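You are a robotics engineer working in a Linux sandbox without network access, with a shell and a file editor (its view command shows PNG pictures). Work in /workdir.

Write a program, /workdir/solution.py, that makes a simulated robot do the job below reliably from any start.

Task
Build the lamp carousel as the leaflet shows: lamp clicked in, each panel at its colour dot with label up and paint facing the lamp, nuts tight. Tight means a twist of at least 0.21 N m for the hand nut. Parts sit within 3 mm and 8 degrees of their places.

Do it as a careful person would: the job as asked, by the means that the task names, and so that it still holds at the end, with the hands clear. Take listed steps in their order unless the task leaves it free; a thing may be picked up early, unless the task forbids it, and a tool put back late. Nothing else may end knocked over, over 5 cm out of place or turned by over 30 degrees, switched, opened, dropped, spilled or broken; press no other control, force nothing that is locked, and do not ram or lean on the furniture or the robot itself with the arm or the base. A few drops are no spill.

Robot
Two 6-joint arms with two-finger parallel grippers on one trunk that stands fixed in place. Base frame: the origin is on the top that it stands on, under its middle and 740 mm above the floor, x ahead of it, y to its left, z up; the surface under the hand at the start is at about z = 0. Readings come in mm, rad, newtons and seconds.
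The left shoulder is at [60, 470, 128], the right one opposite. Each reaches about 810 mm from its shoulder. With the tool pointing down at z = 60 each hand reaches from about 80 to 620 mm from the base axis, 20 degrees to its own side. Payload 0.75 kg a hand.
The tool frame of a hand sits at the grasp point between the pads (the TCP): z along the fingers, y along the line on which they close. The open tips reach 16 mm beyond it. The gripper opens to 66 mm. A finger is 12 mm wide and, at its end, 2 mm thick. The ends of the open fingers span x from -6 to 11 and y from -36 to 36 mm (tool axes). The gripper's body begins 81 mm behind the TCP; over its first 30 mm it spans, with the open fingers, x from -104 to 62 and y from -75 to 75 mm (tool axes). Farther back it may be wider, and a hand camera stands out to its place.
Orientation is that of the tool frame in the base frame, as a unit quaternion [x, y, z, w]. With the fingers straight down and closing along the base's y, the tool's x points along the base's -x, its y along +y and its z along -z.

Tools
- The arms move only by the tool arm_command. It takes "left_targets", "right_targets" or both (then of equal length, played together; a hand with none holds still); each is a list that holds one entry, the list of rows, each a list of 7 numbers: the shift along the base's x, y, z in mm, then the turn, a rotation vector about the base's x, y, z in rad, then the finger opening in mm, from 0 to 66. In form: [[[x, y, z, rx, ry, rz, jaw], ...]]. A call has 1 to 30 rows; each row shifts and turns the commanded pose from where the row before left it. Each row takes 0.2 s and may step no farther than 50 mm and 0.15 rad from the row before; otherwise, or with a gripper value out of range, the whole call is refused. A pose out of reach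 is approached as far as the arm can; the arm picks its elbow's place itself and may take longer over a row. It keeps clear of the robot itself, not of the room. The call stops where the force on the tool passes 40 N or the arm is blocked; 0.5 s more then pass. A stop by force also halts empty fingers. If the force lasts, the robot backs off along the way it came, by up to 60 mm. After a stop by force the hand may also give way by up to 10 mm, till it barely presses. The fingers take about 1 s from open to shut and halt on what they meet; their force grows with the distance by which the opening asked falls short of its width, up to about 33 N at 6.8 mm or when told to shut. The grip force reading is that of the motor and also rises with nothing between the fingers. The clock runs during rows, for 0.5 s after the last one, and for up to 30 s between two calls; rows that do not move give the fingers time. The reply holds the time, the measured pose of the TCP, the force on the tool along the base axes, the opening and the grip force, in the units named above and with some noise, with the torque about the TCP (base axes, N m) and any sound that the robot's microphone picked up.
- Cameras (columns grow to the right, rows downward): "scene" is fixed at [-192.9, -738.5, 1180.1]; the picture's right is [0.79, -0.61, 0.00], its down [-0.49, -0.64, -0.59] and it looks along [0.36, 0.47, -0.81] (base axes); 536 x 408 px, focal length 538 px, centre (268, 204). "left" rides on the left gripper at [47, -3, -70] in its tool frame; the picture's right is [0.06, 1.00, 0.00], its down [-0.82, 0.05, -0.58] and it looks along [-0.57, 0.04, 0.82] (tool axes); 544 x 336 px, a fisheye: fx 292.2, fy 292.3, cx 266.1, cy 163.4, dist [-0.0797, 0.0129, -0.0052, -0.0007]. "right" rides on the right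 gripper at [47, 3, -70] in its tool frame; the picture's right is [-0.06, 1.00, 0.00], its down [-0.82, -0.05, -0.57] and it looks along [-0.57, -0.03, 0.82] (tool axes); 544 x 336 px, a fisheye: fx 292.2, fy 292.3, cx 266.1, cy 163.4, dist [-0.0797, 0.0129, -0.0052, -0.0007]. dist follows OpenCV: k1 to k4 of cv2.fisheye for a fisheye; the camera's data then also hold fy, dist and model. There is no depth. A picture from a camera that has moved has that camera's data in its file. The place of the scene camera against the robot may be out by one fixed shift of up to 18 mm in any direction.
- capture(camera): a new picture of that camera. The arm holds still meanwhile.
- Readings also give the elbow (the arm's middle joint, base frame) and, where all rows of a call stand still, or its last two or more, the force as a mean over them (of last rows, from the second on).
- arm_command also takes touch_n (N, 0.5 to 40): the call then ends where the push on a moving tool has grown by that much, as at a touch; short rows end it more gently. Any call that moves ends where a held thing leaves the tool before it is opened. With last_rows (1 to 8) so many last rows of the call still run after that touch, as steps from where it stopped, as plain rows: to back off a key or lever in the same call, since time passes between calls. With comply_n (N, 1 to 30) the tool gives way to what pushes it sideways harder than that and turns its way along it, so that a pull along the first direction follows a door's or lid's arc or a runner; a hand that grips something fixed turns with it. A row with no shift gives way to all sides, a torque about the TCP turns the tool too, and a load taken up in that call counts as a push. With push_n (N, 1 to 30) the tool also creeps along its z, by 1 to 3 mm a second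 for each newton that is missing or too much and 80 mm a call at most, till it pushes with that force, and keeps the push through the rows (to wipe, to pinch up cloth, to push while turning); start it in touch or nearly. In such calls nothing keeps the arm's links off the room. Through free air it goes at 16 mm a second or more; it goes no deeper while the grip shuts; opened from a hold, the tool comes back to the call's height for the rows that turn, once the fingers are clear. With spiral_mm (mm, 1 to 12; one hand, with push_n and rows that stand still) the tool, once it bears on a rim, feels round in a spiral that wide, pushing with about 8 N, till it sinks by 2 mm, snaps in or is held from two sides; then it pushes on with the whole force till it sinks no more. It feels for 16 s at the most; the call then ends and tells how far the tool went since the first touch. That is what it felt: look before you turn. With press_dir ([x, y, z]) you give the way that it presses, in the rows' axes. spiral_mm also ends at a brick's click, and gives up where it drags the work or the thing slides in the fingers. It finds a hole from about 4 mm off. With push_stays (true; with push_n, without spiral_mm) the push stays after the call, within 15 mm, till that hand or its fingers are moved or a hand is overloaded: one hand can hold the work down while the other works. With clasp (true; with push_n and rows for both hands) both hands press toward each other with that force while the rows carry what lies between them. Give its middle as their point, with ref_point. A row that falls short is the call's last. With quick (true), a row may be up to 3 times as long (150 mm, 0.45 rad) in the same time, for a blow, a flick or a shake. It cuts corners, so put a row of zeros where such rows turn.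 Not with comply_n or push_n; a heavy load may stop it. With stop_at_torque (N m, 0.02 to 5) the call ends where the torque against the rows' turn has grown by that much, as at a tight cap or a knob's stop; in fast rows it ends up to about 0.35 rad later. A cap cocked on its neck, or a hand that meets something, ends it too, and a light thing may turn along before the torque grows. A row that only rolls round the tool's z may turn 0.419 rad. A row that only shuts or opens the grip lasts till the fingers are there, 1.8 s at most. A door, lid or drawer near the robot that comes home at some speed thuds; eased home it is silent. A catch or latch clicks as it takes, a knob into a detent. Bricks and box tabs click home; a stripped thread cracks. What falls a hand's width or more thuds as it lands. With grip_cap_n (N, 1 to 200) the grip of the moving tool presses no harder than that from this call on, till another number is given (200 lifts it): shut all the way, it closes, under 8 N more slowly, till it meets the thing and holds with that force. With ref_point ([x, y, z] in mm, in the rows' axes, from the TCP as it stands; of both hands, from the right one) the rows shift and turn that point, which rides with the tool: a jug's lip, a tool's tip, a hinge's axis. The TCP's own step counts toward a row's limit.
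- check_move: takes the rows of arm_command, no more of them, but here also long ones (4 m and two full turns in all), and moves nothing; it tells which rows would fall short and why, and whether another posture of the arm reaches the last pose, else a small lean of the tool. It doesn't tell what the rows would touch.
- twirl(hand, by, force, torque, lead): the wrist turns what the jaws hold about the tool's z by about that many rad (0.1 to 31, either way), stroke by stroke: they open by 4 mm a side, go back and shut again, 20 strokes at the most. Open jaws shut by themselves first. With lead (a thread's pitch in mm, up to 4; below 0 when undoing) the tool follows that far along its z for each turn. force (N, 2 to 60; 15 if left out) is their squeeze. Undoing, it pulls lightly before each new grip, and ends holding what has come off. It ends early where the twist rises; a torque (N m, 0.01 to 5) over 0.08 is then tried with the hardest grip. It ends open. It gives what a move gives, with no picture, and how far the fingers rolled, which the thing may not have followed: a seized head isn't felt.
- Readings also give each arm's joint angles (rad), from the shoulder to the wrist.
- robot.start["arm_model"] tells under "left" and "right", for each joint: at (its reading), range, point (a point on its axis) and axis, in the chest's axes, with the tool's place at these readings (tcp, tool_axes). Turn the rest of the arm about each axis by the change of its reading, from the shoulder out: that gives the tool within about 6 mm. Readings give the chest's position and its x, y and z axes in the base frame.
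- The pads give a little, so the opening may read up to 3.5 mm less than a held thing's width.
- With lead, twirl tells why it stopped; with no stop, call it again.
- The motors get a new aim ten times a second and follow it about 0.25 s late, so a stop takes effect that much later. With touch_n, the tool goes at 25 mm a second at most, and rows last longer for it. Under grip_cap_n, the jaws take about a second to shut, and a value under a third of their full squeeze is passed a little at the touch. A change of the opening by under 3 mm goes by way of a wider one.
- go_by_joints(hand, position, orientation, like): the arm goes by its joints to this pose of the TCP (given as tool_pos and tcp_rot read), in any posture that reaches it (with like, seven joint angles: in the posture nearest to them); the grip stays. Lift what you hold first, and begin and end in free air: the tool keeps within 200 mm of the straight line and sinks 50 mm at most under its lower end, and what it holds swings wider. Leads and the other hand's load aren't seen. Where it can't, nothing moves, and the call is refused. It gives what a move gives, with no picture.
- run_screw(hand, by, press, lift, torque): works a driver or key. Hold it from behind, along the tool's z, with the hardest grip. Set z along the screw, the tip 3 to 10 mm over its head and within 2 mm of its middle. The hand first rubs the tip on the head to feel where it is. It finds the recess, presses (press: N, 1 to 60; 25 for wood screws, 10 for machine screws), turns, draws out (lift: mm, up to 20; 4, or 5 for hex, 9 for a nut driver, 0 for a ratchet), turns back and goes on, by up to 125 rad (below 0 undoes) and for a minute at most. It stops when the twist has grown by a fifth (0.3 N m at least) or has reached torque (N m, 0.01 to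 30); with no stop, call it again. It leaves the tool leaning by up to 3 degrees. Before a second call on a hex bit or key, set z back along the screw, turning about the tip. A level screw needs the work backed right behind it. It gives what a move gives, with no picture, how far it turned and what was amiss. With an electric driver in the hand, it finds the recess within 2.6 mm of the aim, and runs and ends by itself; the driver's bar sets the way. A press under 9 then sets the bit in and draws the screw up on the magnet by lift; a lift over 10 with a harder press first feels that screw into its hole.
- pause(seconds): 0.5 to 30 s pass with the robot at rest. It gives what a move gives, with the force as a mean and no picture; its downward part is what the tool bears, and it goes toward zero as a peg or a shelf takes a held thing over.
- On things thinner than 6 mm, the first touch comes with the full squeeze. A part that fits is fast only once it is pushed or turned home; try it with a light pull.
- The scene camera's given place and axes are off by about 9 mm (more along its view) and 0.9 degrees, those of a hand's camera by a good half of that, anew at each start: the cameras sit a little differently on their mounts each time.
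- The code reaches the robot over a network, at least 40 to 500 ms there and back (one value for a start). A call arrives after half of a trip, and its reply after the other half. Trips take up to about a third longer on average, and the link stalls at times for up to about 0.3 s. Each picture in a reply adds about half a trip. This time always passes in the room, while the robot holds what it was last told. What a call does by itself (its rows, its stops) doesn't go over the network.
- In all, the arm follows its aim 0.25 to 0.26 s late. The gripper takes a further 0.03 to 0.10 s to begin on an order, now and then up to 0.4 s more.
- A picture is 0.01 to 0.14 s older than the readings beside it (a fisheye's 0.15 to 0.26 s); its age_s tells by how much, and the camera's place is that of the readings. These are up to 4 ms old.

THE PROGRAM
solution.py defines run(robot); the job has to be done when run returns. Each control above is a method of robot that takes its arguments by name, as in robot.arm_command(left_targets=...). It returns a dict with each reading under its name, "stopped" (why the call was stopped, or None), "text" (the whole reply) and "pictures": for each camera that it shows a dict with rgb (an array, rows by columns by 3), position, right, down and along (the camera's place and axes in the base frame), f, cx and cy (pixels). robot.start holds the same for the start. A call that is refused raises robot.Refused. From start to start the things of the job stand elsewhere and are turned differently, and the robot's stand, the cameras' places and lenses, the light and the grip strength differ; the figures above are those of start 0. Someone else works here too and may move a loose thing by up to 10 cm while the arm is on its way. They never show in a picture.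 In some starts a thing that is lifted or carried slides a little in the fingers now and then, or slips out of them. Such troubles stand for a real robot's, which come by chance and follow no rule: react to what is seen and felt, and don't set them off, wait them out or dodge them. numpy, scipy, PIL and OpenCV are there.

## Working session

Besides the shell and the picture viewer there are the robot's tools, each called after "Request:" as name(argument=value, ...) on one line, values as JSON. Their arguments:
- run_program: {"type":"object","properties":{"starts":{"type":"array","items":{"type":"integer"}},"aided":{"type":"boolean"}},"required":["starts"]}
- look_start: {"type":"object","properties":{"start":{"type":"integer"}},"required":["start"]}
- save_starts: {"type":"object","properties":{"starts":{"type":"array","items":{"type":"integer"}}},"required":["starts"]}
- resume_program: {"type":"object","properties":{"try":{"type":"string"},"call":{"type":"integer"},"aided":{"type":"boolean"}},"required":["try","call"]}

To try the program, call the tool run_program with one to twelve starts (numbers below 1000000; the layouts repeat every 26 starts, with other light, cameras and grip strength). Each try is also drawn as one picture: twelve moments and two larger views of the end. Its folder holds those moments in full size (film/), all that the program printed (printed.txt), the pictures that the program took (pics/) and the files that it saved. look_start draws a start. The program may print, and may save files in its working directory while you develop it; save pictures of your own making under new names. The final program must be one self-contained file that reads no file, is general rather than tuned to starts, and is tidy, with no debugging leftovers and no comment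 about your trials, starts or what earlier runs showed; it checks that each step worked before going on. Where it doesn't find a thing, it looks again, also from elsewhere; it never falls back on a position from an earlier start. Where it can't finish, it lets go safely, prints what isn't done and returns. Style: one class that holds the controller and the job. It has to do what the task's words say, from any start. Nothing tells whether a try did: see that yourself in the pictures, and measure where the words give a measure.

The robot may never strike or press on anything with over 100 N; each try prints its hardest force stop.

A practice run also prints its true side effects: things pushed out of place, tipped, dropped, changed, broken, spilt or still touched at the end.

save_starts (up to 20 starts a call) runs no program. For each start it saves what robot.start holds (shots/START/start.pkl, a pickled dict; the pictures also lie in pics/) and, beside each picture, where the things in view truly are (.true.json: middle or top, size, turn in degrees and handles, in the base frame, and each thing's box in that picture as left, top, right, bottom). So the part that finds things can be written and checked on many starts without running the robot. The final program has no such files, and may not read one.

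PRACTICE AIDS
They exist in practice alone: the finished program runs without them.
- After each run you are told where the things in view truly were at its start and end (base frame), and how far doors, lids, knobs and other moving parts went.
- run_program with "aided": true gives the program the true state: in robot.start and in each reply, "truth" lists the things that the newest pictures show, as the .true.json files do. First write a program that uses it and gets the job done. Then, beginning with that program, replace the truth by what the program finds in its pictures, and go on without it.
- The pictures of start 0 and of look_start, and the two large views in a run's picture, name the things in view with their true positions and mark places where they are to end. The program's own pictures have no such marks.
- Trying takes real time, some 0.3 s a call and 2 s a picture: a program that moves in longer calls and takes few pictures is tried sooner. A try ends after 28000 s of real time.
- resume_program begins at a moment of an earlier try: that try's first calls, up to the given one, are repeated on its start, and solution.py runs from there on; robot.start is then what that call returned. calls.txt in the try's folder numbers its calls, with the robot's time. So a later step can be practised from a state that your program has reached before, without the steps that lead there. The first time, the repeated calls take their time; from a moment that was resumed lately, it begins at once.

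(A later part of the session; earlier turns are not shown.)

```bash
cd /workdir; cat src/d_core.py
```

```text
class Builder:
    """Keeps track of the arms and the parts, moves the arms, and does the job."""

    def __init__(self, robot):
        self.robot, self.rng = robot, np.random.default_rng(0)
        self.cov, self.things, self.arms = np.zeros((0, 0)), [], {}
        self.walls = [box((-150, 620), (-620, 420), (0, 150))]
        for side in SHOULDER:
            tool = self.tool_reading(robot.start, side)
            joints = solve_joints(side, tool)[0]
            arm = self.arms[side] = Record(
                kind="hand", name=side, index=self.new_states(ARM_SIGMA), errors=np.zeros(30), joints=joints, way=np.zeros(6),
                command=tool, in_step=False, lag=np.zeros(6),
                opening=robot.start[side + "_width"], jaw=66.0, held=None,
                mount=inverse(tool) @ self.camera_reading(robot.start["pictures"][side]))
            arm.camera = Record(kind="camera", parent=arm, local=arm.mount, index=self.new_states(MOUNT_SIGMA))
        self.left, self.right = self.arms.values()

    # ------------------------------------------------------------ what is believed

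    def new_states(self, sigma):
        count = len(self.cov)
        self.cov = np.pad(self.cov, (0, len(sigma)))
        self.cov[count:, count:] = np.diag(np.square(sigma))
        return slice(count, len(self.cov))

    def add(self, kind, local, sigma, parent=None, name=None):
        thing = Record(kind=kind, name=name or kind, parent=parent, local=local, index=self.new_states(sigma))
        self.things.append(thing)
        return thing

    def assume(self, thing, parent, local, sigma):
        """Forgets what was known of a thing's pose and gives it a new one."""
        thing.parent, thing.local = parent, local
        self.cov[thing.index] = self.cov[:, thing.index] = 0
        self.loosen(thing, spread(*sigma))

    def loosen(self, thing, doubt):
        self.cov[thing.index, thing.index] += doubt

    def attach(self, thing, parent):
        """Lets a thing ride with another one from now on."""
        frame, slopes = self.frame(thing), self.relative_slopes(thing, parent)
        thing.parent, thing.local = parent, inverse(self.frame(parent)) @ frame
        self.cov[thing.index] = slopes @ self.cov
        self.cov[:, thing.index] = self.cov @ slopes.T

    def frame(self, thing):
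        if thing is None:
            return np.eye(4)
        if thing.kind == "hand":
            return chain(thing.name, thing.joints, thing.errors, thing.way)[-1]
        return self.frame(thing.parent) @ thing.local

    def relative(self, thing, other):
        return inverse(self.frame(other)) @ self.frame(thing)

    def slopes(self, thing):
        """How each error in the filter twists a thing, in the robot's base frame."""
        if thing is None:
            return np.zeros((6, len(self.cov)))
        if thing.kind == "hand":
            frames, out = chain(thing.name, thing.joints, thing.errors, thing.way), self.slopes(None)
            turns = joint_twists(frames)
            out[:, thing.index] = np.hstack([adjoint(frames[0]), turns, turns * thing.way, adjoint(frames[2])[:, :3],
                                             adjoint(frames[3])[:, :3], adjoint(frames[7])])
            return out
        out = self.slopes(thing.parent)
        out[:, thing.index] += adjoint(self.frame(thing))
        return out

    def relative_slopes(self, thing, other):
        return adjoint(inverse(self.frame(thing))) @ (self.slopes(thing) - self.slopes(other))

    def doubt(self, thing, other):
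        """The covariance of a thing's pose against another's, in the thing's axes."""
        slopes = self.relative_slopes(thing, other)
        out = slopes @ self.cov @ slopes.T
        return (out + out.T) / 2 + np.diag(np.repeat([0.1, 0.001], 3) ** 2)

    def correct(self, thing, other, twist, news):
        """Takes in a finding, with information news, that has moved a thing by this twist against another."""
        prior, goal = self.doubt(thing, other), self.relative(thing, other) @ from_twist(twist)
        gain = np.linalg.solve(prior, self.relative_slopes(thing, other) @ self.cov).T
        for share in (1, 0.7):
            change = gain @ to_twist(inverse(self.relative(thing, other)) @ goal) * share
            for arm in self.arms.values():
                arm.errors = arm.errors + change[arm.index]
            for each in self.things + [self.left.camera, self.right.camera]:
                each.local = each.local @ from_twist(change[each.index])
            if length(twist[3:]) < 0.01:
                break
        self.cov -= gain @ (prior - np.linalg.inv(np.linalg.inv(prior) + news)) @ gain.T
        self.cov = (self.cov + self.cov.T) / 2

    def constrain(self, thing, other, twist, slopes, sigma):
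        """Takes in that these measures of a thing's twist against another should come out as those of the twist given."""
        weighted = np.atleast_2d(slopes) / np.reshape(sigma, (-1, 1))
        news = weighted.T @ weighted
        self.correct(thing, other, np.linalg.solve(np.linalg.inv(self.doubt(thing, other)) + news, news @ twist), news)

    def solids(self, skip=(), cameras=False):
        """Everything that takes up room, in the base frame; for cameras, everything that hides something."""
        out = [] if cameras else ROBOT_SOLIDS + self.walls
        for thing in self.things:
            if not any(thing is each for each in skip):
                out += placed(self.frame(thing), SOLIDS[thing.kind])
        for arm in self.arms.values():
            if not any(arm is each for each in skip):
                frames = chain(arm.name, arm.joints, arm.errors)
                out += placed(frames[7], hand_solids(arm.opening) + finger_solids(arm.opening)) + placed(frames[3], [drum(48, -40, 340)])
        return out

    # ------------------------------------------------------------ seeing

    @staticmethod
    def camera_reading(picture):
        axes = np.array([picture["right"], picture["down"], picture["along"]]).T
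        return pose(Rotation.from_matrix(axes).as_matrix(), picture["position"])

    def snap(self, arm):
        """A picture from a hand's camera, with the fingers masked."""
        picture = self.robot.capture(camera=arm.name)["pictures"][arm.name]
        arm.joints = solve_joints(arm.name, self.camera_reading(picture) @ inverse(arm.mount))[0]
        return self.prepare(arm, picture)

    def prepare(self, arm, picture):
        shot = develop(picture)
        shot.arm = arm
        if arm.held is None and arm.opening > 15:
            self.see(shot, arm, 0.6)
        shot.free &= ~self.finger_mask(shot, arm.opening)
        if arm.opening > 60:
            arm.window = Record(lens=picture, free=shot.free)
        return shot

    def finger_mask(self, shot, opening):
        mask, back = np.zeros(shot.free.shape, np.uint8), inverse(shot.arm.camera.local)
        for side in (-1, 1):
            corners = np.array([(-28, 7.2, -55), (-11.3, 2.5, -9.5), (-2, 0, 16), (7.8, 0, 16), (7.8, 1.9, 16), (13.4, 14.1, -12), (17.5, 23.3, -33)])
            outline = project(shot.lens, apply(back, (corners + opening / 2 * Y) * (1, side, 1)))
            border = shot.lens["cx"] + side * 400
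            cv2.fillPoly(mask, [np.round(np.vstack([outline, (border, outline[-1, 1] - 28), (border, 500)])).astype(np.int32)], 1)
        return cv2.dilate(mask, np.ones((9, 9), np.uint8)) > 0

    def visible_edges(self, thing, camera, others):
        """The edges of a thing that a camera at this pose would have in its line of sight."""
        frame = self.frame(thing)
        eye = apply(inverse(frame), camera[:3, 3])
        edges = EDGES[thing.kind](eye)
        own = hidden(eye, edges[:, :3], SOLIDS[thing.kind], -2.2)
        return edges[~(own | hidden(camera[:3, 3], apply(frame, edges[:, :3]), others, 0.8))]

    def match(self, shot, thing, slack=0):
        """The best match of a thing's edges in a picture, or None if too little of it is in view."""
        camera = shot.arm.camera
        frame, prior = self.relative(thing, camera), self.doubt(thing, camera) + slack
        if thing.kind == "hand":
            edges = finger_edges(thing.opening)
        else:
            edges = self.visible_edges(thing, self.frame(camera), self.solids((thing, shot.arm), cameras=True))
        edges = edges[in_view(shot, project(shot.lens, apply(frame, edges[:, :3])))]
        if len(edges) < 12:
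            return None
        tries = [fine_match(shot, edges, frame, prior, twist, (3, 2, 2)) for twist in rough_matches(shot, edges, frame, prior, self.rng)]
        best = max(tries, key=lambda found: found.score)
        best.edges = edges
        return best

    def see(self, shot, thing, least=0.5, slack=None):
        """Corrects the filter by a thing in a picture, allowing for the slack if it fits much better so.

        Tells whether it was found, or None if it is out of view.
        """
        found = self.match(shot, thing)
        if found is None:
            return None
        if slack is not None and (found.share < 0.7 or found.surprise > 14):
            wider = self.match(shot, thing, slack)
            if wider.share > least + 0.05 and wider.surprise < 16 and wider.score > found.score + 7:
                self.loosen(thing, slack)
                found = wider
        if found.share < least or found.surprise > 30:
            return False
        self.correct(thing, shot.arm.camera, found.twist, found.news)
        return True

    # ------------------------------------------------------------ moving

    @staticmethod
    def tool_reading(reply, side):
        return pose(Rotation.from_quat(reply[side + "_tcp_rot"]).as_matrix(), reply[side + "_tool_pos"])

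    def read(self, reply):
        """Takes in the readings. The farther an arm has moved, the less is known of its remaining error."""
        self.reply = reply
        for arm in self.arms.values():
            joints = solve_joints(arm.name, self.tool_reading(reply, arm.name))[0]
            travel = length((joints - arm.joints) * (1.5, 1.5, 1, 1, 1, 0.4))
            arm.joints, arm.opening = joints, reply[arm.name + "_width"]
            if travel > 0.004:
                keep, drift = np.exp(-0.02 - travel / 0.6), slice(arm.index.start + DRIFT.start, arm.index.stop)
                arm.errors[DRIFT] *= keep
                self.cov[drift] *= keep
                self.cov[:, drift] *= keep
                self.cov[drift, drift] += np.diag(ARM_SIGMA[DRIFT] ** 2) * (1 - keep ** 2)

    def send(self, arm, commands, free=True, **options):
        """Commands a hand through these poses. In free air the outcome teaches how the joints lag."""
        rows = []
        for command in commands:
            last = rows[-1] if rows else arm.command
            twist = to_twist(inverse(last) @ command)
            count = 1 + int(max(length(twist[:3]) / 48, length(twist[3:]) / 0.145))
            rows += [last @ from_twist(twist * (k + 1) / count) for k in range(count)]
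        for first in range(0, len(rows), 30):
            path = np.concatenate([[arm.command], rows[first:first + 30]])
            turns = Rotation.from_matrix(path[1:, :3, :3] @ np.swapaxes(path[:-1, :3, :3], 1, 2)).as_rotvec().round(7)
            steps = np.c_[np.diff(path[:, :3, 3], axis=0), turns, np.full(len(turns), arm.jaw)]
            before, arm.command = arm.joints, path[-1]
            self.read(self.robot.arm_command(**{arm.name + "_targets": [steps.tolist()]}, **options))
            if self.reply["stopped"] or any("out of reach" in key for key in self.reply):
                self.lose_command(arm)
                raise RuntimeError(f"the {arm.name} arm stopped: {self.reply['stopped'] or 'out of reach'}")
            self.learn_lag(arm, before, solve_joints(arm.name, path)[0], turns.any(), free)

    def learn_lag(self, arm, joints, aims, turned, free):
        """Each joint trails its aim by its sag and its friction; what that doesn't explain is kept for the next short move."""
        sag, friction = trailing(arm.name, aims)
        arm.lag = arm.lag * (0 if turned else 0.83)
        for rest, width in zip(aims[1:] - sag[1:] - arm.lag, friction[1:]):
            ahead = np.clip(joints, rest - width, rest + width)
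            arm.way, joints = np.clip(arm.way + (ahead - joints) / 0.002, -1, 1), ahead
        arm.lag += 0.6 * free * (joints - arm.joints)

    def lose_command(self, arm):
        """After a stop the robot's command is the pose that it measured then, which is only roughly known."""
        arm.command, arm.in_step = chain(arm.name, arm.joints + 0.5 * trailing(arm.name, arm.joints)[0])[-1], False

    def regain_command(self, arm):
        """Gives the robot its command as a whole pose, so that it is known again. The hand has to be in free air."""
        try:
            self.read(self.robot.go_by_joints(hand=arm.name, position=arm.command[:3, 3].tolist(),
                                              orientation=Rotation.from_matrix(arm.command[:3, :3]).as_quat().tolist()))
        except self.robot.Refused:
            return
        arm.in_step = not self.reply["stopped"]

    def slide(self, arm, way, point=(0, 0, 0), pace=12.0, free=True):
        """Shifts a point of the tool frame along a straight line."""
        count = max(2, int(np.ceil(length(way) / pace)))
        self.trace(arm, np.outer(np.arange(1, count + 1) / count, way), point, free)

    def trace(self, arm, offsets, point, free):
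        """Leads a point of the tool frame through these offsets, without turning, making up for the joints' friction."""
        command, joints, commands = arm.command, arm.joints, []
        for target in apply(self.frame(arm), point) + offsets:
            frames = chain(arm.name, joints, arm.errors, arm.way)
            place, twists = apply(frames[-1], point), joint_twists(frames)
            effect = twists[:3] + np.cross(twists[3:].T, place).T
            step, (sag, friction) = target - place, trailing(arm.name, joints)
            for _ in range(2):
                command = pose(place=step) @ command
                aims = solve_joints(arm.name, pose(place=np.vstack([np.zeros(3), 0.01 * np.eye(3)])) @ command)[0]
                rest, slope = aims[0] - sag - 0.83 * arm.lag - joints, (aims[1:] - aims[0]).T / 0.01
                step = np.zeros(3)
                for _ in range(60):
                    lead = rest + slope @ step
                    change = lead - np.clip(lead, -friction, friction)
                    miss = target - place - effect @ change
                    if miss @ miss < 0.1 ** 2:
                        break
                    step = np.clip(step + 0.7 * miss, -20, 20)
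            command, joints = pose(place=step) @ command, joints + change
            commands.append(command)
        self.send(arm, commands + [command], free)

    def push(self, arm, way, pace=3.0):
        """Shifts only the command, so that the arm presses with about a newton for each mm that it can't follow."""
        count = max(1, int(np.ceil(length(way) / pace)))
        self.send(arm, [pose(place=way * (k + 1) / count) @ arm.command for k in range(count)], free=False)

    def settle(self, arm, goal, point=(0, 0, 0), within=0.5, tries=5):
        """Brings a point of the tool frame to a place. The height counts less."""
        for _ in range(tries):
            miss = goal - apply(self.frame(arm), point)
            if length(miss * (1, 1, 0.3)) < within:
                break
            self.slide(arm, miss, point)

    def set_jaw(self, arm, jaw, force=200):
        arm.jaw = float(np.clip(jaw, 0, 66))
        self.send(arm, [arm.command], free=False, grip_cap_n=force)

    def joints_for(self, arm, tools):
        """The joint readings at which the hand truly has these poses, and how far from its limits the arm is then."""
        guess = tools
        for _ in range(3):
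            joints = solve_joints(arm.name, guess)[0]
            guess = tools @ inverse(chain(arm.name, joints, arm.errors)[-1]) @ chain(arm.name, joints)[-1]
        joints, stretch = solve_joints(arm.name, guess)
        return joints, np.minimum(stretch - 4, 100 * np.minimum(joints - JOINT_LOW, JOINT_HIGH - joints).min(-1))

    def room(self, arm, joints, solids, opening=None, load=None):
        """The least gap between a hand, with its forearm and the balls that it carries, and the solids."""
        opening = arm.opening if opening is None else opening
        own = np.vstack([finger_balls(opening), balls(hand_solids(opening))] + ([] if load is None else [load]))
        frames = chain(arm.name, joints, arm.errors)
        centres = np.concatenate([apply(frames[7], own[:, :3]), apply(frames[3], np.outer((150, 200, 250, 300), Z))], -2)
        return clearance(centres, np.r_[own[:, 3], [45] * 4], solids)

    def travel(self, arm, tool, optional=False):
        """Takes a hand to a pose through free air, around whatever is in the way. Tells whether there was a way."""
        if not arm.in_step and self.room(arm, arm.joints, self.solids((arm, arm.held))) > 15:
            self.regain_command(arm)
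        goal, margin = self.joints_for(arm, tool)
        path = self.route(arm, arm.joints, goal) if margin > -3 else None
        if path is None:
            if optional:
                return False
            raise RuntimeError(f"the {arm.name} arm has no free way")
        steps = []
        for a, b in zip(path, path[1:]):
            fine = np.linspace(a, b, 60)
            tools = chain(arm.name, fine)[-1]
            turns = Rotation.from_matrix(tools[1:, :3, :3] @ np.swapaxes(tools[:-1, :3, :3], 1, 2)).magnitude()
            effort = np.r_[0, np.cumsum(np.maximum(length(np.diff(tools[:, :3, 3], axis=0)) / 30, turns / 0.1))] + np.arange(60) * 1e-6
            count = int(effort[-1]) + 3
            done = np.cumsum(np.minimum(1, (np.minimum(np.arange(count), np.arange(count)[::-1]) + 1) / 2.5))
            leg = np.interp(done / done[-1] * effort[-1], effort, np.linspace(0, 1, 60))[:, None] * (b - a) + a
            sag, friction = trailing(arm.name, leg)
            steps.append(leg + sag + friction * np.clip((b - a) / 0.004, -1, 1))
        self.send(arm, chain(arm.name, np.vstack(steps + [steps[-1][-1:]]))[-1])
        return True

    def route(self, arm, start, goal):
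        """A short chain of free straight legs in joint space, found on a map of random postures."""
        solids = self.solids((arm, arm.held))
        load = balls(placed(arm.held.local, SOLIDS[arm.held.kind])) if arm.held else None
        ends, weights = np.array([start, goal]), np.array([550, 500, 400, 250, 250, 90])
        end_tools, end_room = chain(arm.name, ends, arm.errors)[-1], self.room(arm, ends, solids, load=load)

        def clear(joints, margin):
            tools = chain(arm.name, joints, arm.errors)[-1]
            need = np.minimum(margin, (end_room - 1.5 + 0.15 * length(tools[:, None, :3, 3] - end_tools[:, :3, 3])).min(1))
            return (self.room(arm, joints, solids, load=load) > need) & (tools[:, 2, 2] < -0.3)

        def leg_is_clear(a, b, margin):
            joints = np.linspace(a, b, int(length((a - b) * weights) / 9) + 3)
            return clear(joints[2::6], margin).all() and clear(joints, margin).all()

        for margin, count in ((22, 60), (22, 200), (12, 300)):
            if leg_is_clear(start, goal, margin):
                return ends
            share = np.clip(self.rng.uniform(-0.7, 1.7, (count, 1)), 0, 1)
            size = self.rng.uniform(0.15, 1, (count, 1)) ** 2
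            tools = chain(arm.name, start + share * (goal - start))[-1]
            inward = unit((SHOULDER[arm.name] - tools[:, :3, 3]) * (1, 1, 0))
            offsets = size * (self.rng.normal(size=(count, 3)) * 70 + 190 * Z + inward * self.rng.uniform(-40, 200, (count, 1)))
            nodes, stretch = solve_joints(arm.name, pose(place=offsets) @ tools)
            nodes = np.clip(nodes + size * self.rng.normal(size=(count, 6)) * (0, 0, 0, 0.2, 0.25, 0.3), JOINT_LOW, JOINT_HIGH)
            nodes[:, 2] = np.maximum(nodes[:, 2], 0.55)
            nodes = np.vstack([ends, nodes[clear(nodes, margin + 3)]])
            costs, tested = (length((nodes[:, None] - nodes) * weights) + 25) ** 1.25, set()
            costs[0, 1] = costs[1, 0] = 0
            for _ in range(count // 3):
                before, path = dijkstra(costs, indices=1, return_predecessors=True)[1], [0]
                while path[-1] != 1 and before[0] >= 0:
                    path.append(before[path[-1]])
                for a, b in zip(path, path[1:]):
                    if (a, b) not in tested and not leg_is_clear(nodes[a], nodes[b], margin):
                        costs[a, b] = costs[b, a] = 0
                        break
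                    tested.add((a, b))
                else:
                    for k in range(len(path) - 2, 0, -1):
                        if leg_is_clear(nodes[path[k - 1]], nodes[path[k + 1]], margin):
                            del path[k]
                    if len(path) > 1:
                        return nodes[path]
        return None
```

```bash
cd /workdir; cat src/e_hands.py src/x_dev.py; cat tmp/common.py tmp/job.py
```

```text
    # ------------------------------------------------------------ choosing grips and views

    def other(self, arm):
        return self.right if arm is self.left else self.left

    def merit(self, arm, tools, rise, opening, solids):
        """How comfortable each tool pose is, also when raised or drawn back; below zero it is of no use."""
        flat = tools.reshape(-1, 4, 4)
        joints, margin = self.joints_for(arm, np.array([flat, shift(0, 0, rise) @ flat, flat @ shift(0, 0, -45)]))
        margin, out = margin.min(0), np.full(len(flat), -1.0)
        good = np.flatnonzero((margin > 0) & (flat[:, 2, 2] < -0.4))
        if len(good):
            room = self.room(arm, joints[0, good], solids, opening)
            out[good] = np.where(room < 1.5, -1, np.minimum(margin[good] / 30, 1) ** 0.5 * np.clip(room / 12, 0, 1) ** 0.7
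                                 * (1 - 0.03 * joints[0, good, 5] ** 2) * (1 - 0.1 * joints[0, good, 3] ** 2))
        return out.reshape(tools.shape[:-2])

    def station_merit(self, arm, thing, frame, rise, options):
        """The merit of each grip, for each turn of a part that sits at this pose."""
        hold = HOLDS[thing.kind]
        solids = self.solids((thing, self.left, self.right))
        return self.merit(arm, frame @ hold.turns[:, None] @ options, rise + 8, min(hold.opening, hold.width + 10), solids)

    def plan(self, thing, seat, stops=(), least=0.25):
        """The next move that brings a part to a seat, by way of one of the stops if need be: merit, arm, grip and seat."""
        hold = HOLDS[thing.kind]
        lean = np.arccos(np.clip(-hold.grips[:, 2, 2], -1, 1))
        upright = np.cos(lean) ** 2 * np.where(hold.grips[:, 2, 0] > 0.01, 0.9, 1)

        def merits(place):
            return [self.station_merit(arm, thing, self.frame(place.parent) @ place.local, place.gates[0], hold.grips)
                    * np.exp(-(lean / place.lean) ** 2) for arm in self.arms.values()]

        def hop(start, end, place):
            moves = []
            for arm, here, there in zip(self.arms.values(), start, end):
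                merit = np.maximum(here.max(0), 0) * np.maximum(there.max(0), 0) * upright
                best = merit.argmax()
                moves.append(Record(merit=merit[best], arm=arm, grip=hold.turns[here[:, best].argmax()] @ hold.grips[best], seat=place))
            return max(moves, key=lambda move: move.merit)

        start, end = merits(seat_on(None, self.frame(thing), thing.rise)), merits(seat)
        moves = [hop(start, end, seat)]
        for stop in stops if moves[0].merit < least else ():
            middle = merits(stop)
            moves.append(hop(start, middle, stop))
            moves[-1].merit = 0.6 * min(moves[-1].merit, hop(middle, end, seat).merit)
        return max(moves, key=lambda move: move.merit)

    def expected_news(self, arm, thing, camera, solids):
        """What a picture from this camera pose would tell about a thing."""
        edges, frame = self.visible_edges(thing, camera, solids), inverse(camera) @ self.frame(thing)
        edges = edges[in_view(arm.window, project(arm.window.lens, apply(frame, edges[:, :3])))]
        if len(edges) < 15:
            return np.zeros((6, 6))
        _, normals, slope = edge_geometry(arm.window, edges, frame)
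        return edge_news(slope, normals, np.full(len(edges), 0.5), np.zeros(len(edges)))[0]

    def viewpoints(self, arm, point, solids, near=140, far=280):
        """Tool poses in free air from which the camera has a point in view, the nearest first."""
        yaw, lean, off, aside, distance = self.rng.uniform((-np.pi, -0.2, 0.25, -0.2, near), (np.pi, 1.1, 0.65, 0.2, far), (500, 5)).T
        target = arm.camera.local[:3, 3] + distance[:, None] * unit(np.c_[-np.sin(off), aside, np.cos(off)])
        tools = pose(place=point) @ pointing(yaw, lean) @ pose(place=-target)
        joints, margin = self.joints_for(arm, tools)
        good = np.flatnonzero((margin > 8) & (abs(joints[:, 5]) < 2.2) & (abs(joints[:, 3]) < 1.6))
        good = good[self.room(arm, joints[good], solids, 66) > 24] if len(good) else good
        return tools[good[np.argsort(distance[good])]]

    def watch(self, arm, thing, anchor, room_for=()):
        """Takes a hand to where its camera tells most about the foot of a thing against another one."""
        frame, prior = self.frame(thing), self.doubt(thing, anchor) + np.diag(np.repeat([1, 0.01], 3) ** 2)
        tools = self.viewpoints(arm, frame[:3, 3], self.solids((arm,)) + list(room_for))
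        tools = tools[np.unique((np.linspace(0, 1, 24, endpoint=False) ** 1.5 * len(tools)).astype(int))[:len(tools)]]
        hiding = [self.solids((arm, each), cameras=True) for each in (thing, anchor)]
        carry, costs = adjoint(self.relative(anchor, thing)), []
        for tool in tools:
            own, frames = (self.expected_news(arm, each, tool @ arm.camera.local, solids) for each, solids in zip((thing, anchor), hiding))
            vague = np.diag(np.repeat([3, 0.02], 3) ** -2.0)
            noise = np.linalg.inv(own + 1e-4 * vague) + carry @ np.linalg.inv(frames + vague) @ carry.T
            left = prior - prior @ np.linalg.solve(prior + noise, prior)
            costs.append(np.diag(left) @ (1, 1, 0.3, 900, 900, 900 * (len(HOLDS[thing.kind].turns) < 24)))
        for tool in tools[np.argsort(costs)[:4]]:
            if self.travel(arm, tool, optional=True):
                return True
        return False

    def park(self, arm):
        """Takes a hand back towards its own shoulder, high above the work."""
        side = np.sign(SHOULDER[arm.name][1])
        self.travel(arm, shift(250, side * 370, 290) @ pointing(-side * 0.5, 0))

    # ------------------------------------------------------------ taking and putting

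    def servo(self, arm, goal, point, look, within, turn_within):
        """Looks and corrects until a hand has the pose that goal() gives, best of all at one point of its tool frame."""
        turned = 0
        for step in range(6):
            look()
            tool = goal()
            miss = apply(tool, point) - apply(self.frame(arm), point)
            if turned < 2 and length(to_twist(inverse(self.frame(arm)) @ tool)[3:]) > turn_within:
                self.travel(arm, tool)
                turned += 1
            elif length(miss * (1, 1, 0.2)) < within * (1 + step / 4):
                return
            self.settle(arm, apply(tool, point), point, 0.6 * within)

    def take(self, arm, thing, grip):
        hold = HOLDS[thing.kind]
        self.set_jaw(arm, hold.opening)
        self.travel(arm, self.frame(thing) @ grip @ shift(0, 0, -45))

        def look():
            shot = self.snap(arm)
            if thing.parent is not None:
                self.see(shot, thing.parent)
            if not self.see(shot, thing) and thing.parent is None:
                raise RuntimeError(f"the {thing.name} isn't where it was")

        self.servo(arm, lambda: self.frame(thing) @ grip @ shift(0, 0, -45), PINCH, look, 1.5, 1.5 * DEG)
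        for back, within in ((22, 3), (7, 2), (0, 0.6)):
            self.settle(arm, apply(self.frame(thing) @ grip, PINCH - back * Z), PINCH, within)
        self.set_jaw(arm, 0, hold.force)
        if not hold.width - 5 < arm.opening < hold.width + 3:
            raise RuntimeError(f"the fingers missed the {thing.name}")
        self.grasped(arm, thing)
        self.settle(arm, apply(self.frame(arm), PINCH) + (thing.rise + 10) * Z, PINCH, 1.5, 2)

    def grasped(self, arm, thing):
        """The fingers have centred a part between them, and turned it to lie along their pads."""
        arm.held = thing
        self.attach(thing, arm)
        pinch, across = apply(inverse(thing.local), PINCH), thing.local[1, :3]
        middle = pinch * (0, thing.kind == "panel", 1) + 85 * unit(pinch * (1, 1, 0)) * (thing.kind == "ring")
        self.loosen(thing, self.play(arm, 0.6, 1.5, 0.012, 0.03))
        axes = [Z] + [np.cross(Z, unit(middle * (1, 1, 0)) if thing.kind == "ring" else X)] * (thing.kind in ("panel", "ring"))
        slopes = np.array([np.r_[across, np.cross(middle, across)]] + [np.r_[0, 0, 0, np.cross(axis, across)] for axis in axes])
        miss = np.array([apply(thing.local, middle)[1]] + [axis @ across for axis in axes])
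        self.constrain(thing, arm, np.linalg.lstsq(slopes, -miss, rcond=None)[0], slopes, [0.3] + [0.012] * len(axes))

    @staticmethod
    def play(arm, along, across, pitch, roll):
        """Doubt about a held part: shifts along and across the pads, and turns within them and against them."""
        about = adjoint(inverse(arm.held.local) @ pose(place=PINCH))
        return about @ spread(along, across, along, roll, pitch, roll) @ about.T

    def check_load(self, arm, shot):
        """Finds the part that a hand holds in a picture; it may have slid."""
        self.loosen(arm.held, self.play(arm, 0.15, 0.1, 0.002, 0.001))
        return self.see(shot, arm.held, 0.45, self.play(arm, 3, 0.7, 0.05, 0.01))

    def put(self, arm, seat):
        thing, helper = arm.held, self.other(arm)
        hold = HOLDS[thing.kind]
        merit = self.station_merit(arm, thing, self.frame(seat.parent) @ seat.local, seat.gates[0], inverse(thing.local)[None])[:, 0]
        local = seat.local @ hold.turns[merit.argmax()]

        def goal(height):
            return self.frame(seat.parent) @ shift(0, 0, height) @ local @ inverse(thing.local)

        def look():
            for each in (arm, helper):
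                shot = self.snap(each)
                self.see(shot, seat.parent)
                self.check_load(arm, shot)

        self.travel(arm, goal(seat.gates[0] + 10))
        shot = self.snap(arm)
        self.see(shot, seat.parent)
        self.check_load(arm, shot)
        for gate, below in zip(seat.gates, [height + 8 for height in seat.gates[1:]] + [0]):
            self.watch(helper, thing, seat.parent, placed(goal(0), hand_solids(arm.opening)))
            self.servo(arm, lambda: goal(gate + 5), thing.local[:3, 3], look, 0.5, 1.0 * DEG)
            if not self.lower(arm, local, seat, gate, below):
                self.note("NOT DOWN")
        return local

    def height_over(self, thing, seat):
        return (inverse(seat.local) @ self.relative(thing, seat.parent))[2, 3]

    def lower(self, arm, local, seat, gate, end):
        """Lets a part down past a gate, feeling round for the opening where it catches. Tells whether it got down."""
        thing = arm.held
        for height in [level for level in (gate + 1.5, gate - 4, gate - 17, gate - 45, gate - 85) if level > end + 4] + [end]:
            lever = 0.7 * max(0, gate - height) * Z
            point, asked = apply(thing.local, lever), height
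            for attempt in range(4):
                way = apply(self.frame(seat.parent) @ local, lever + asked * Z) - apply(self.frame(arm), point)
                if attempt < 2:
                    self.slide(arm, way, point, 6, free=False)
                else:
                    turn = np.linspace(0, 4 * np.pi, 20)
                    self.trace(arm, way * (1, 1, 0) + spin(2, turn)[:, :3, 0] * (attempt * np.sin(turn / 4))[:, None] * 0.8 - 2 * Z, point, False)
                self.note("lower", height, attempt, to_twist(inverse(local) @ self.relative(thing, seat.parent)) * np.repeat([1, 1 / DEG], 3), self.reply[arm.name + "_contact_force"])
                now = self.height_over(thing, seat)
                if now < height + 1.8:
                    break
                asked = max(height, now - 2.5)
            else:
                return False
        return True

    def release(self, arm, parent, local, sigma):
        thing = arm.held
        self.set_jaw(arm, min(HOLDS[thing.kind].opening, HOLDS[thing.kind].width + 10))
        arm.held = None
        self.assume(thing, parent, local, sigma)
        self.slide(arm, -45 * self.frame(arm)[:3, 2], PINCH)


# ================= dev harness
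import pickle, time, os, traceback, copy
cv2.setNumThreads(1)
np.set_printoptions(precision=2, suppress=True, linewidth=220)


class Tap:
    def __init__(s, robot):
        s.r = robot; s.start = robot.start; s.Refused = getattr(robot, 'Refused', KeyError); s.n = 0; s.log = []; s.truth = {}; s.events = []; s.t = 0; s.fr = []

    def __getattr__(s, name):
        if name.startswith('_'): raise AttributeError(name)
        def call(**k):
            r = getattr(s.r, name)(**k); s.n += 1; s.t = r.get('time_s', s.t)
            if r.get('heard') or r.get('stopped'): s.events.append((s.n, r.get('heard'), r.get('stopped')))
            s.log.append((s.n, name, k, {a: b for a, b in r.items() if a != 'pictures'}))
            if 'truth' in r and name == 'capture': s.truth = r['truth']
            return r
        return call


def overlay(shot, marks, sc=2):
    im = cv2.resize(shot.lens['rgb'][:, :, ::-1], None, fx=sc, fy=sc, interpolation=cv2.INTER_CUBIC).copy()
    for name, uv, fits in marks:
        for p, f in zip(uv, fits):
            cv2.circle(im, tuple(np.round(((p + 0.5) * sc - 0.5) * 16).astype(int)), 14, (0, 255, 0) if f > .5 else (255, 0, 255), -1, cv2.LINE_AA, 4)
    return cv2.rotate(im, cv2.ROTATE_180)


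class Dev(Builder):
    quiet = False; files = True

    def __init__(s, robot):
        s.out = open('dev.txt', 'a') if s.files else None; s.shot = None
        Builder.__init__(s, robot if isinstance(robot, Tap) else Tap(robot))

    def note(s, *a):
        while getattr(s.robot, 'events', None): s.note('EVENT', s.robot.events.pop(0))
        t = f'[{s.robot.n} {s.robot.t:.0f}s cpu{time.process_time():.0f}] ' + ' '.join(str(x) for x in a)
        if s.out: s.out.write(t + '\n'); s.out.flush()
        elif not s.quiet: print(t)

    def state(s):
        return {k: v for k, v in s.__dict__.items() if k not in ('robot', 'out', 'shot')}

    def flush_shot(s):
        if s.shot is not None and s.files:
            os.makedirs('ov', exist_ok=True); cv2.imwrite(f'ov/{s.shot.n:04d}.jpg', overlay(s.shot, s.shot.marks), [1, 88])
        s.shot = None

    def prepare(s, arm, picture):
        s.flush_shot()
        if s.files:
            os.makedirs('st', exist_ok=True); pickle.dump((s.state(), arm.name, picture), open(f'st/{s.robot.n:04d}.pkl', 'wb'))
        shot = Builder.prepare(s, arm, picture); s.mark(shot); return shot

    def mark(s, shot):
        if not hasattr(shot, 'marks'): shot.marks = []; shot.n = s.robot.n; s.shot = shot

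    def match(s, shot, thing, *a, **k):
        s.mark(shot); fr = s.relative(thing, shot.arm.camera); sg = np.sqrt(np.diag(s.doubt(thing, shot.arm.camera)))
        f = Builder.match(s, shot, thing, *a, **k)
        if f is not None:
            shot.marks.append((thing.name, project(shot.lens, apply(fr @ from_twist(f.twist), f.edges[:, :3])), f.fits))
            if thing.kind != 'hand' or f.share < 0.8:
                s.note(f'  {shot.arm.name[0]} sees {thing.name} n{len(f.edges)} sh{f.share:.2f} sur{f.surprise:.1f}', f.twist[:3].round(1), (f.twist[3:] / DEG).round(1), 'sg', sg[:3].round(1), (sg[3:] / DEG).round(1))
        else: s.note(f'  {shot.arm.name[0]} no view of {thing.name}')
        return f

    def travel(s, arm, tool, **k):
        r = Builder.travel(s, arm, tool, **k)
        e = to_twist(inverse(tool) @ s.frame(arm))
        s.note('travel', arm.name[0], tool[:3, 3].round(), 'q', arm.joints, 'miss', e[:3].round(1), (e[3:] / DEG).round(1), '' if r else 'NO WAY'); return r

    def slide(s, arm, way, point=(0, 0, 0), *a, **k):
        p = apply(s.frame(arm), point); Builder.slide(s, arm, way, point, *a, **k)
        s.note('slide', arm.name[0], way.round(1), 'miss', (apply(s.frame(arm), point) - p - way).round(1))

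    def learn_lag(s, arm, joints, aims, turned, free):
        s.robot.fr.append((s.robot.n, arm.name, joints, aims, arm.joints, free, arm.in_step, arm.held.kind if arm.held else None, arm.lag.copy()))
        Builder.learn_lag(s, arm, joints, aims, turned, free)

    def set_jaw(s, arm, *a, **k):
        Builder.set_jaw(s, arm, *a, **k); s.note('jaw', arm.name[0], arm.jaw, '->', arm.opening, s.reply[arm.name + '_gripper_force'])

    def save(s, tag):
        pickle.dump((s.state(), s.robot.n), open(f'ck_{tag}.pkl', 'wb')); s.note('CHECKPOINT', tag)

    @classmethod
    def resume(c, robot, path):
        s = c.__new__(c); s.out = open('dev.txt', 'a'); s.shot = None; s.robot = Tap(robot)
        st, s.robot.n = pickle.load(open('/workdir/runs/' + path, 'rb')); s.__dict__.update(st); return s

    def real(s, thing):
        names = {'lamp': 'xenon lamp', 'narrow tube': 'narrow filter tube', 'wide tube': 'wide filter tube', 'lid': 'filter lid', 'spacer': 'spacer tube', 'ring': 'top ring', 'nut': 'hand nut', 'base': 'carousel base'}
        name = names.get(thing.kind) or thing.name.replace('panel', 'exposure panel')
        tr = s.robot.truth; tr = tr['things'] if isinstance(tr, dict) and tr else tr
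        s.note('TRUE', thing.name, [(t['centre'], t['yaw'], t['tilt']) for t in tr if t['name'] == name], 'est', s.frame(thing)[:3, 3].round(1))

    def finish(s):
        s.flush_shot(); pickle.dump(s.robot.log, open('log.pkl', 'wb')); pickle.dump(s.robot.fr, open('fr.pkl', 'wb'))

    def from_truth(s, truth):
        tr = {}
        for t in (truth['things'] if isinstance(truth, dict) else truth): tr.setdefault(t['name'], []).append(t)
        at = lambda t, a=0, z=0: shift(t['centre'][0], t['centre'][1], z) @ spin(2, (t['yaw'] + a) * DEG)
        flat = lambda d, a: (d, d, 0.02, 1e-4, 1e-4, a * DEG)
        s.base = s.add('base', at(tr['carousel base'][0], 90), flat(2, 1))
        P = np.array([tr[c + ' exposure panel'][0]['centre'] for c in ('yellow', 'blue', 'purple', 'orange') if c + ' exposure panel' in tr])
        t = tr['red exposure panel'][0]; s.panel_rack = s.add('panel rack', at(t, 90) @ shift(-38, 0, 0), flat(3, 1))
        s.panels = {c: s.add('panel', sl, (0.7, 0.8, 0.1, 0.01, 0.03, 0.015), s.panel_rack, c + ' panel') for c, sl in zip(('yellow', 'green', 'blue', 'purple', 'red', 'orange'), RACK_SLOTS)}
        s.lamp_rack = s.add('lamp rack', at(tr['xenon lamp'][0], 90) @ shift(0, -78, 0), flat(2, 1))
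        s.lamp = s.add('lamp', RACK_PEGS[0], (0.5, 0.5, 0.1, 0.015, 0.015, 1e-4), s.lamp_rack)
        s.spacers = [s.add('spacer', p, (0.5, 0.5, 0.1, 0.01, 0.01, 1e-4), s.lamp_rack) for p in RACK_PEGS[1:]]
        s.narrow = s.add('narrow tube', at(tr['narrow filter tube'][0]), flat(2, 0.01))
        s.wide = s.add('wide tube', at(tr['wide filter tube'][0]), flat(2, 0.01))
        s.lid = s.add('lid', at(tr['filter lid'][0]), flat(2, 0.01))
        s.ring = s.add('ring', at(tr['top ring'][0], 90, 14), flat(2, 1))
        s.nuts = [s.add('nut', at(t), flat(2, 0.01)) for t in tr.get('hand nut', [])]
        s.walls = []
        for t in s.things: t.rise = {'lamp': 14, 'spacer': 30, 'panel': 16}.get(t.kind, 0)

def carry(b, thing, seat, stops=()):
    for k in range(3):
        m = b.plan(thing, seat, stops); arm = m.arm; st = m.seat
        b.note('=== ', thing.name, arm.name, 'merit', m.merit, 'lean', np.arccos(-m.grip[2, 2] - 1e-9) / DEG, 'final' if st is seat else 'relay')
        b.park(b.other(arm))
        b.take(arm, thing, m.grip)
        b.check_load(arm, b.snap(arm))
        local = b.put(arm, st)
        b.note('seated', to_twist(inverse(local) @ b.relative(thing, b.base)) * np.repeat([1, 1 / DEG], 3))
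        if thing.kind == 'nut' and st is seat:
            for j in range(3):
                r = b.robot.twirl(hand=arm.name, by=31, force=15, torque=0.28, lead=1.25)
                b.read(r); b.note('TWIRL', [l for l in r['text'].split('\n') if not l.startswith(('left_', 'right_', 'chest'))], r[arm.name + '_tool_pos'], r[arm.name + '_width'])
                b.snap(b.other(arm))
                if r['stopped']: break
            b.lose_command(arm)
        b.release(arm, b.base, local, (0.6, 0.6, 1, 0.01, 0.02, 0.01))
        thing.rise = st.gates[0]
        s = b.snap(b.other(arm)); b.see(s, b.base); b.see(s, thing)
        b.note('left', to_twist(inverse(local) @ b.relative(thing, b.base)) * np.repeat([1, 1 / DEG], 3)); b.real(thing)
        b.save(thing.name.split()[0] + str(b.robot.n))
        if st is seat: return


def prologue(b, robot):
    b.from_truth(robot.start['truth'])
    for arm in b.arms.values(): b.see(b.prepare(arm, robot.start['pictures'][arm.name]), b.base)
    for arm in b.arms.values():
        t = b.frame(arm); b.travel(arm, shift(t[0, 3] - 10, t[1, 3] + np.sign(SHOULDER[arm.name][1]) * 60, max(t[2, 3], 290)) @ pose(t[:3, :3])) if arm is b.left and t[1, 3] < 200 else None
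        b.park(arm)
    for arm in b.arms.values():
        side = np.sign(SHOULDER[arm.name][1])
        for x, y, yaw, lean in ((230, 430, 90, -10), (120, 300, 20, -5), (300, 180, 70, 0), (330, 260, 150, -10))[:3 if side > 0 else 4]:
            b.travel(arm, shift(x, side * y, 330) @ pointing(-side * yaw * DEG, lean * DEG)); b.see(b.snap(arm), b.base)
        b.park(arm)

def run(robot):
    b = Dev(robot); arm = b.right; b.walls = []; out = {}
    b.travel(arm, shift(300, -330, 290) @ pointing(0.5, 0.2))
    def series(name, f, n, rows=1):
        rec = []
        for k in range(n):
            c = arm.command; cs = []
            for j in range(rows): c = f(c); cs.append(c)
            b.send(arm, cs + [c], free=False); rec.append((arm.command, b.tool_reading(b.reply, 'right'), b.reply['right_joint angles']))
        out[name] = rec
    def joint(k, d): return lambda c: chain('right', solve_joints('right', c)[0] + np.eye(6)[k] * d)[-1]
    tang = lambda d: (lambda c: pose(place=d * unit(np.cross(Z, c[:3, 3] - SHOULDER['right']))) @ c)
    series('pre', joint(0, 0.02), 1)
    series('q1 1mrad', joint(0, 0.001), 25); series('q1 4mrad', joint(0, 0.004), 12)
    series('t 0.3', tang(0.3), 25); series('t 1', tang(1), 20); series('t 3', tang(3), 14); series('t 6x0.5', tang(0.5), 14, 6)
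    series('pre5', joint(4, -0.02), 1)
    series('q5 1.5', joint(4, -0.0015), 25); series('q5 5', joint(4, -0.005), 14)
    pickle.dump(out, open('out.pkl', 'wb')); b.finish()
```

```bash
cd /workdir; cat tools/build.py tools/st.py tools/ev.py tools/rect.py tools/mont.py; cat tools/layouts.py | head -60
```

```text
import sys,glob
# usage: build.py [devjob.py] -> solution.py ; also tmp/sol.py for import
src=''.join(open(f).read() for f in sorted(glob.glob('/workdir/src/[a-m]_*.py')))
open('/workdir/tools/sol.py','w').write(src+open('/workdir/src/x_dev.py').read())
if len(sys.argv)>1 and sys.argv[1]!='lib':
    src='import os\nos.environ["OMP_NUM_THREADS"]=os.environ["OPENBLAS_NUM_THREADS"]="1"\n'+src+open('/workdir/src/x_dev.py').read()+open(sys.argv[1]).read()
if sys.argv[1:]!=['lib']: open('/workdir/solution.py','w').write(src)
import os; os.environ['OMP_NUM_THREADS']='1'
from rect import *
from mont import mont
Dev.files=False
def load(run,n,see=()):
    st,name,pic=pickle.load(open(f'/workdir/runs/{run}/st/{n:04d}.pkl','rb'))
    b=Dev.__new__(Dev); b.__dict__.update(st); b.out=None; b.shot=None; b.robot=Record(n=n,t=0)
    s=b.prepare(b.arms[name],pic)
    for t in see: b.see(s,eval('b.'+t))
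    return b,s
def log(run): return pickle.load(open(f'/workdir/runs/{run}/log.pkl','rb'))
# replays the pictures of each carry, compares the held part's place against the base with the truth
import sys; sys.path.insert(0,'/workdir/tools')
from st import *
import glob
Dev.quiet=True
NAMES={'lamp': 'xenon lamp', 'narrow tube': 'narrow filter tube', 'wide tube': 'wide filter tube', 'lid': 'filter lid', 'spacer': 'spacer tube', 'ring': 'top ring', 'nut': 'hand nut'}
MID={'lamp':63,'narrow tube':57,'wide tube':57,'lid':8.5,'panel':60,'spacer':61,'ring':3,'nut':8}
def state(run,n): return pickle.load(open(f'/workdir/runs/{run}/st/{n:04d}.pkl','rb'))
def carries(run,kinds):
    ns=sorted(int(f[-8:-4]) for f in glob.glob(f'/workdir/runs/{run}/st/*.pkl')); cur=[]; key=None
    for n in ns+[None]:
        k=None
        if n is not None:
            st=state(run,n)[0]
            for a in st['arms'].values():
                if a.held is not None and a.held.kind in kinds: k=(a.name,a.held.index.start)
        if k!=key:
            if cur: yield cur
            cur=[]
        key=k
        if k: cur.append(n)
def true_of(tr,thing,near):
    tr=tr['things'] if isinstance(tr,dict) else tr
    c=[t for t in tr if t['name']==(NAMES.get(thing.kind) or thing.name.replace('panel','exposure panel'))]
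    c=[t for t in c if length(np.array(t['centre'])-near)<25]; B=[t for t in tr if t['name']=='carousel base']
    return (c[0],B[0]) if c and B else (None,None)
def replay(run,ns,L,verbose=False,keep=None):
    st,name,pic=state(run,ns[0]); b=Dev.__new__(Dev); b.__dict__.update(st); b.out=None; b.shot=None; b.robot=Record(n=ns[0],t=0); b.quiet=not verbose
    arm=[a for a in b.arms.values() if a.held][0]; th=arm.held; out=[]
    for n in range(ns[0],ns[-1]+1):
        b.robot.n=n
        if n in ns:
            st,name,pic=state(run,n); a=b.arms[name]
            for k in b.arms: b.arms[k].way=st['arms'][k].way; b.arms[k].joints=st['arms'][k].joints
            s=b.prepare(a,pic); b.see(s,b.base); b.check_load(arm,s)
            if keep is not None: keep.append(overlay(s,s.marks))
            c=apply(b.frame(th),MID[th.kind]*Z); t,B=true_of(L[n][3].get('truth',[]),th,c)
            if t and n>ns[0]:
                Bf=shift(*B['centre'][:2],0)@spin(2,heading(b.frame(b.base)[:3,0])); rel=b.relative(th,b.base)
                e=apply(rel,MID[th.kind]*Z)-apply(inverse(Bf),t['centre'])
                out.append((n,name[0],rel[:3,:3].T@e if th.kind=='panel' else Bf[:3,:3]@e,rel[2,3],tilt(rel)/DEG,t['tilt'],np.sqrt(np.diag(b.doubt(th,b.base)))[:3]))
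        elif 'left_tool_pos' in L[n][3]: b.read(L[n][3])
    return th,arm,out
if __name__=='__main__':
    kinds=sys.argv[2].split(','); E=[]
    for d in sorted(glob.glob(f'/workdir/runs/{sys.argv[1]}')):
        run=d.split('/')[-1]; L={l[0]:l for l in log(run)}
        for ns in carries(run,kinds):
            th,arm,out=replay(run,ns,L)
            if len(out)>2:
                e=np.mean([o[2] for o in out[2:]],0); E.append(e)
                print(run,th.name,arm.name[0],ns[0],ns[-1],'own',out[0][2].round(1),'mean',e.round(1),'last',out[-1][2].round(1),'h',round(out[-1][3],1),'tilt',round(out[-1][4],1),out[-1][5],'sg',out[-1][6].round(1),flush=True)
    print('mean',np.mean(E,0),'rms',np.sqrt(np.mean(np.square(E),0)))
from sol import *
def rect(b,shot,thing,origin,u,v,ur,vr,sc=6,grid=5,gamma=1.0):
    us=np.arange(ur[0],ur[1],1/sc); vs=np.arange(vr[1],vr[0],-1/sc); U,V=np.meshgrid(us,vs)
    P=np.array(origin)+U[...,None]*u+V[...,None]*v
    uv=project(shot.lens,apply(b.relative(thing,shot.arm.camera),P.reshape(-1,3))).reshape(U.shape+(2,)).astype('f')
    im=cv2.remap(shot.lens['rgb'][:,:,::-1].copy(),uv,None,cv2.INTER_CUBIC); im=(255*(im/255)**gamma).astype(np.uint8); o=im.copy()
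    for a in range(int(np.ceil(ur[0]/grid))*grid,int(ur[1])+1,grid):
        x=int((a-ur[0])*sc); cv2.line(o,(x,0),(x,len(vs)),(0,255,255) if a%(2*grid)==0 else (255,255,0),1)
    for a in range(int(np.ceil(vr[0]/grid))*grid,int(vr[1])+1,grid):
        y=int((vr[1]-a)*sc); cv2.line(o,(0,y),(len(us),y),(0,255,255) if a%(2*grid)==0 else (255,255,0),1)
    im=cv2.addWeighted(im,0.8,o,0.2,0)
    for a in range(int(np.ceil(vr[0]/grid/2))*grid*2,int(vr[1])+1,2*grid): cv2.putText(im,str(a),(0,int((vr[1]-a)*sc)+4),0,0.4,(0,0,255),1)
    for a in range(int(np.ceil(ur[0]/grid/2))*grid*2,int(ur[1])+1,2*grid): cv2.putText(im,str(a),(int((a-ur[0])*sc)-6,10),0,0.4,(0,0,255),1)
    return im
def side(b,shot,thing,ur,vr,**k):
    eye=b.relative(shot.arm.camera,thing)[:3,3]; u=unit(np.cross(Z,eye))
    return rect(b,shot,thing,[0,0,0],u,Z,ur,vr,**k)
def hcat(ims):
    h=max(i.shape[0] for i in ims); return np.hstack([np.pad(i,((0,h-i.shape[0]),(0,4),(0,0))) for i in ims])
def vcat(ims):
    w=max(i.shape[1] for i in ims); return np.vstack([np.pad(i,((0,4),(0,w-i.shape[1]),(0,0))) for i in ims])
import sys,cv2,numpy as np
def mont(files,out,cols=3,scale=1.0,rot=False,labels=None):
    ims=[cv2.imread(f) if isinstance(f,str) else f for f in files]
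    if rot: ims=[cv2.rotate(i,cv2.ROTATE_180) for i in ims]
    ims=[cv2.resize(i,None,fx=scale,fy=scale,interpolation=cv2.INTER_CUBIC if scale>1 else cv2.INTER_AREA) for i in ims]
    h=max(i.shape[0] for i in ims); w=max(i.shape[1] for i in ims)
    rows=(len(ims)+cols-1)//cols
    M=np.zeros((rows*h,cols*w,3),np.uint8)
    for k,i in enumerate(ims):
        r,c=divmod(k,cols); M[r*h:r*h+i.shape[0],c*w:c*w+i.shape[1]]=i
        lab=labels[k] if labels else (files[k][-28:] if isinstance(files[k],str) else str(k))
        cv2.putText(M,lab,(c*w+4,r*h+14),cv2.FONT_HERSHEY_SIMPLEX,0.45,(0,0,0),3)
        cv2.putText(M,lab,(c*w+4,r*h+14),cv2.FONT_HERSHEY_SIMPLEX,0.45,(0,255,255),1)
    cv2.imwrite(out,M)
if __name__=='__main__':
    out=sys.argv[1]; cols=int(sys.argv[2]); scale=float(sys.argv[3]); rot=sys.argv[4]=='1'
    mont(sys.argv[5:],out,cols,scale,rot)
from st import *
import json
def layout(s):
    st=pickle.load(open(f'/workdir/shots/{s}/start.pkl','rb')); th={}
    for c in ['scene','left','right']:
        for t in json.load(open(f'/workdir/shots/{s}/pics/000_{c}.true.json'))['things']: th[(t['name'],tuple(t['centre']))]=t
    return st,list(th.values())
```

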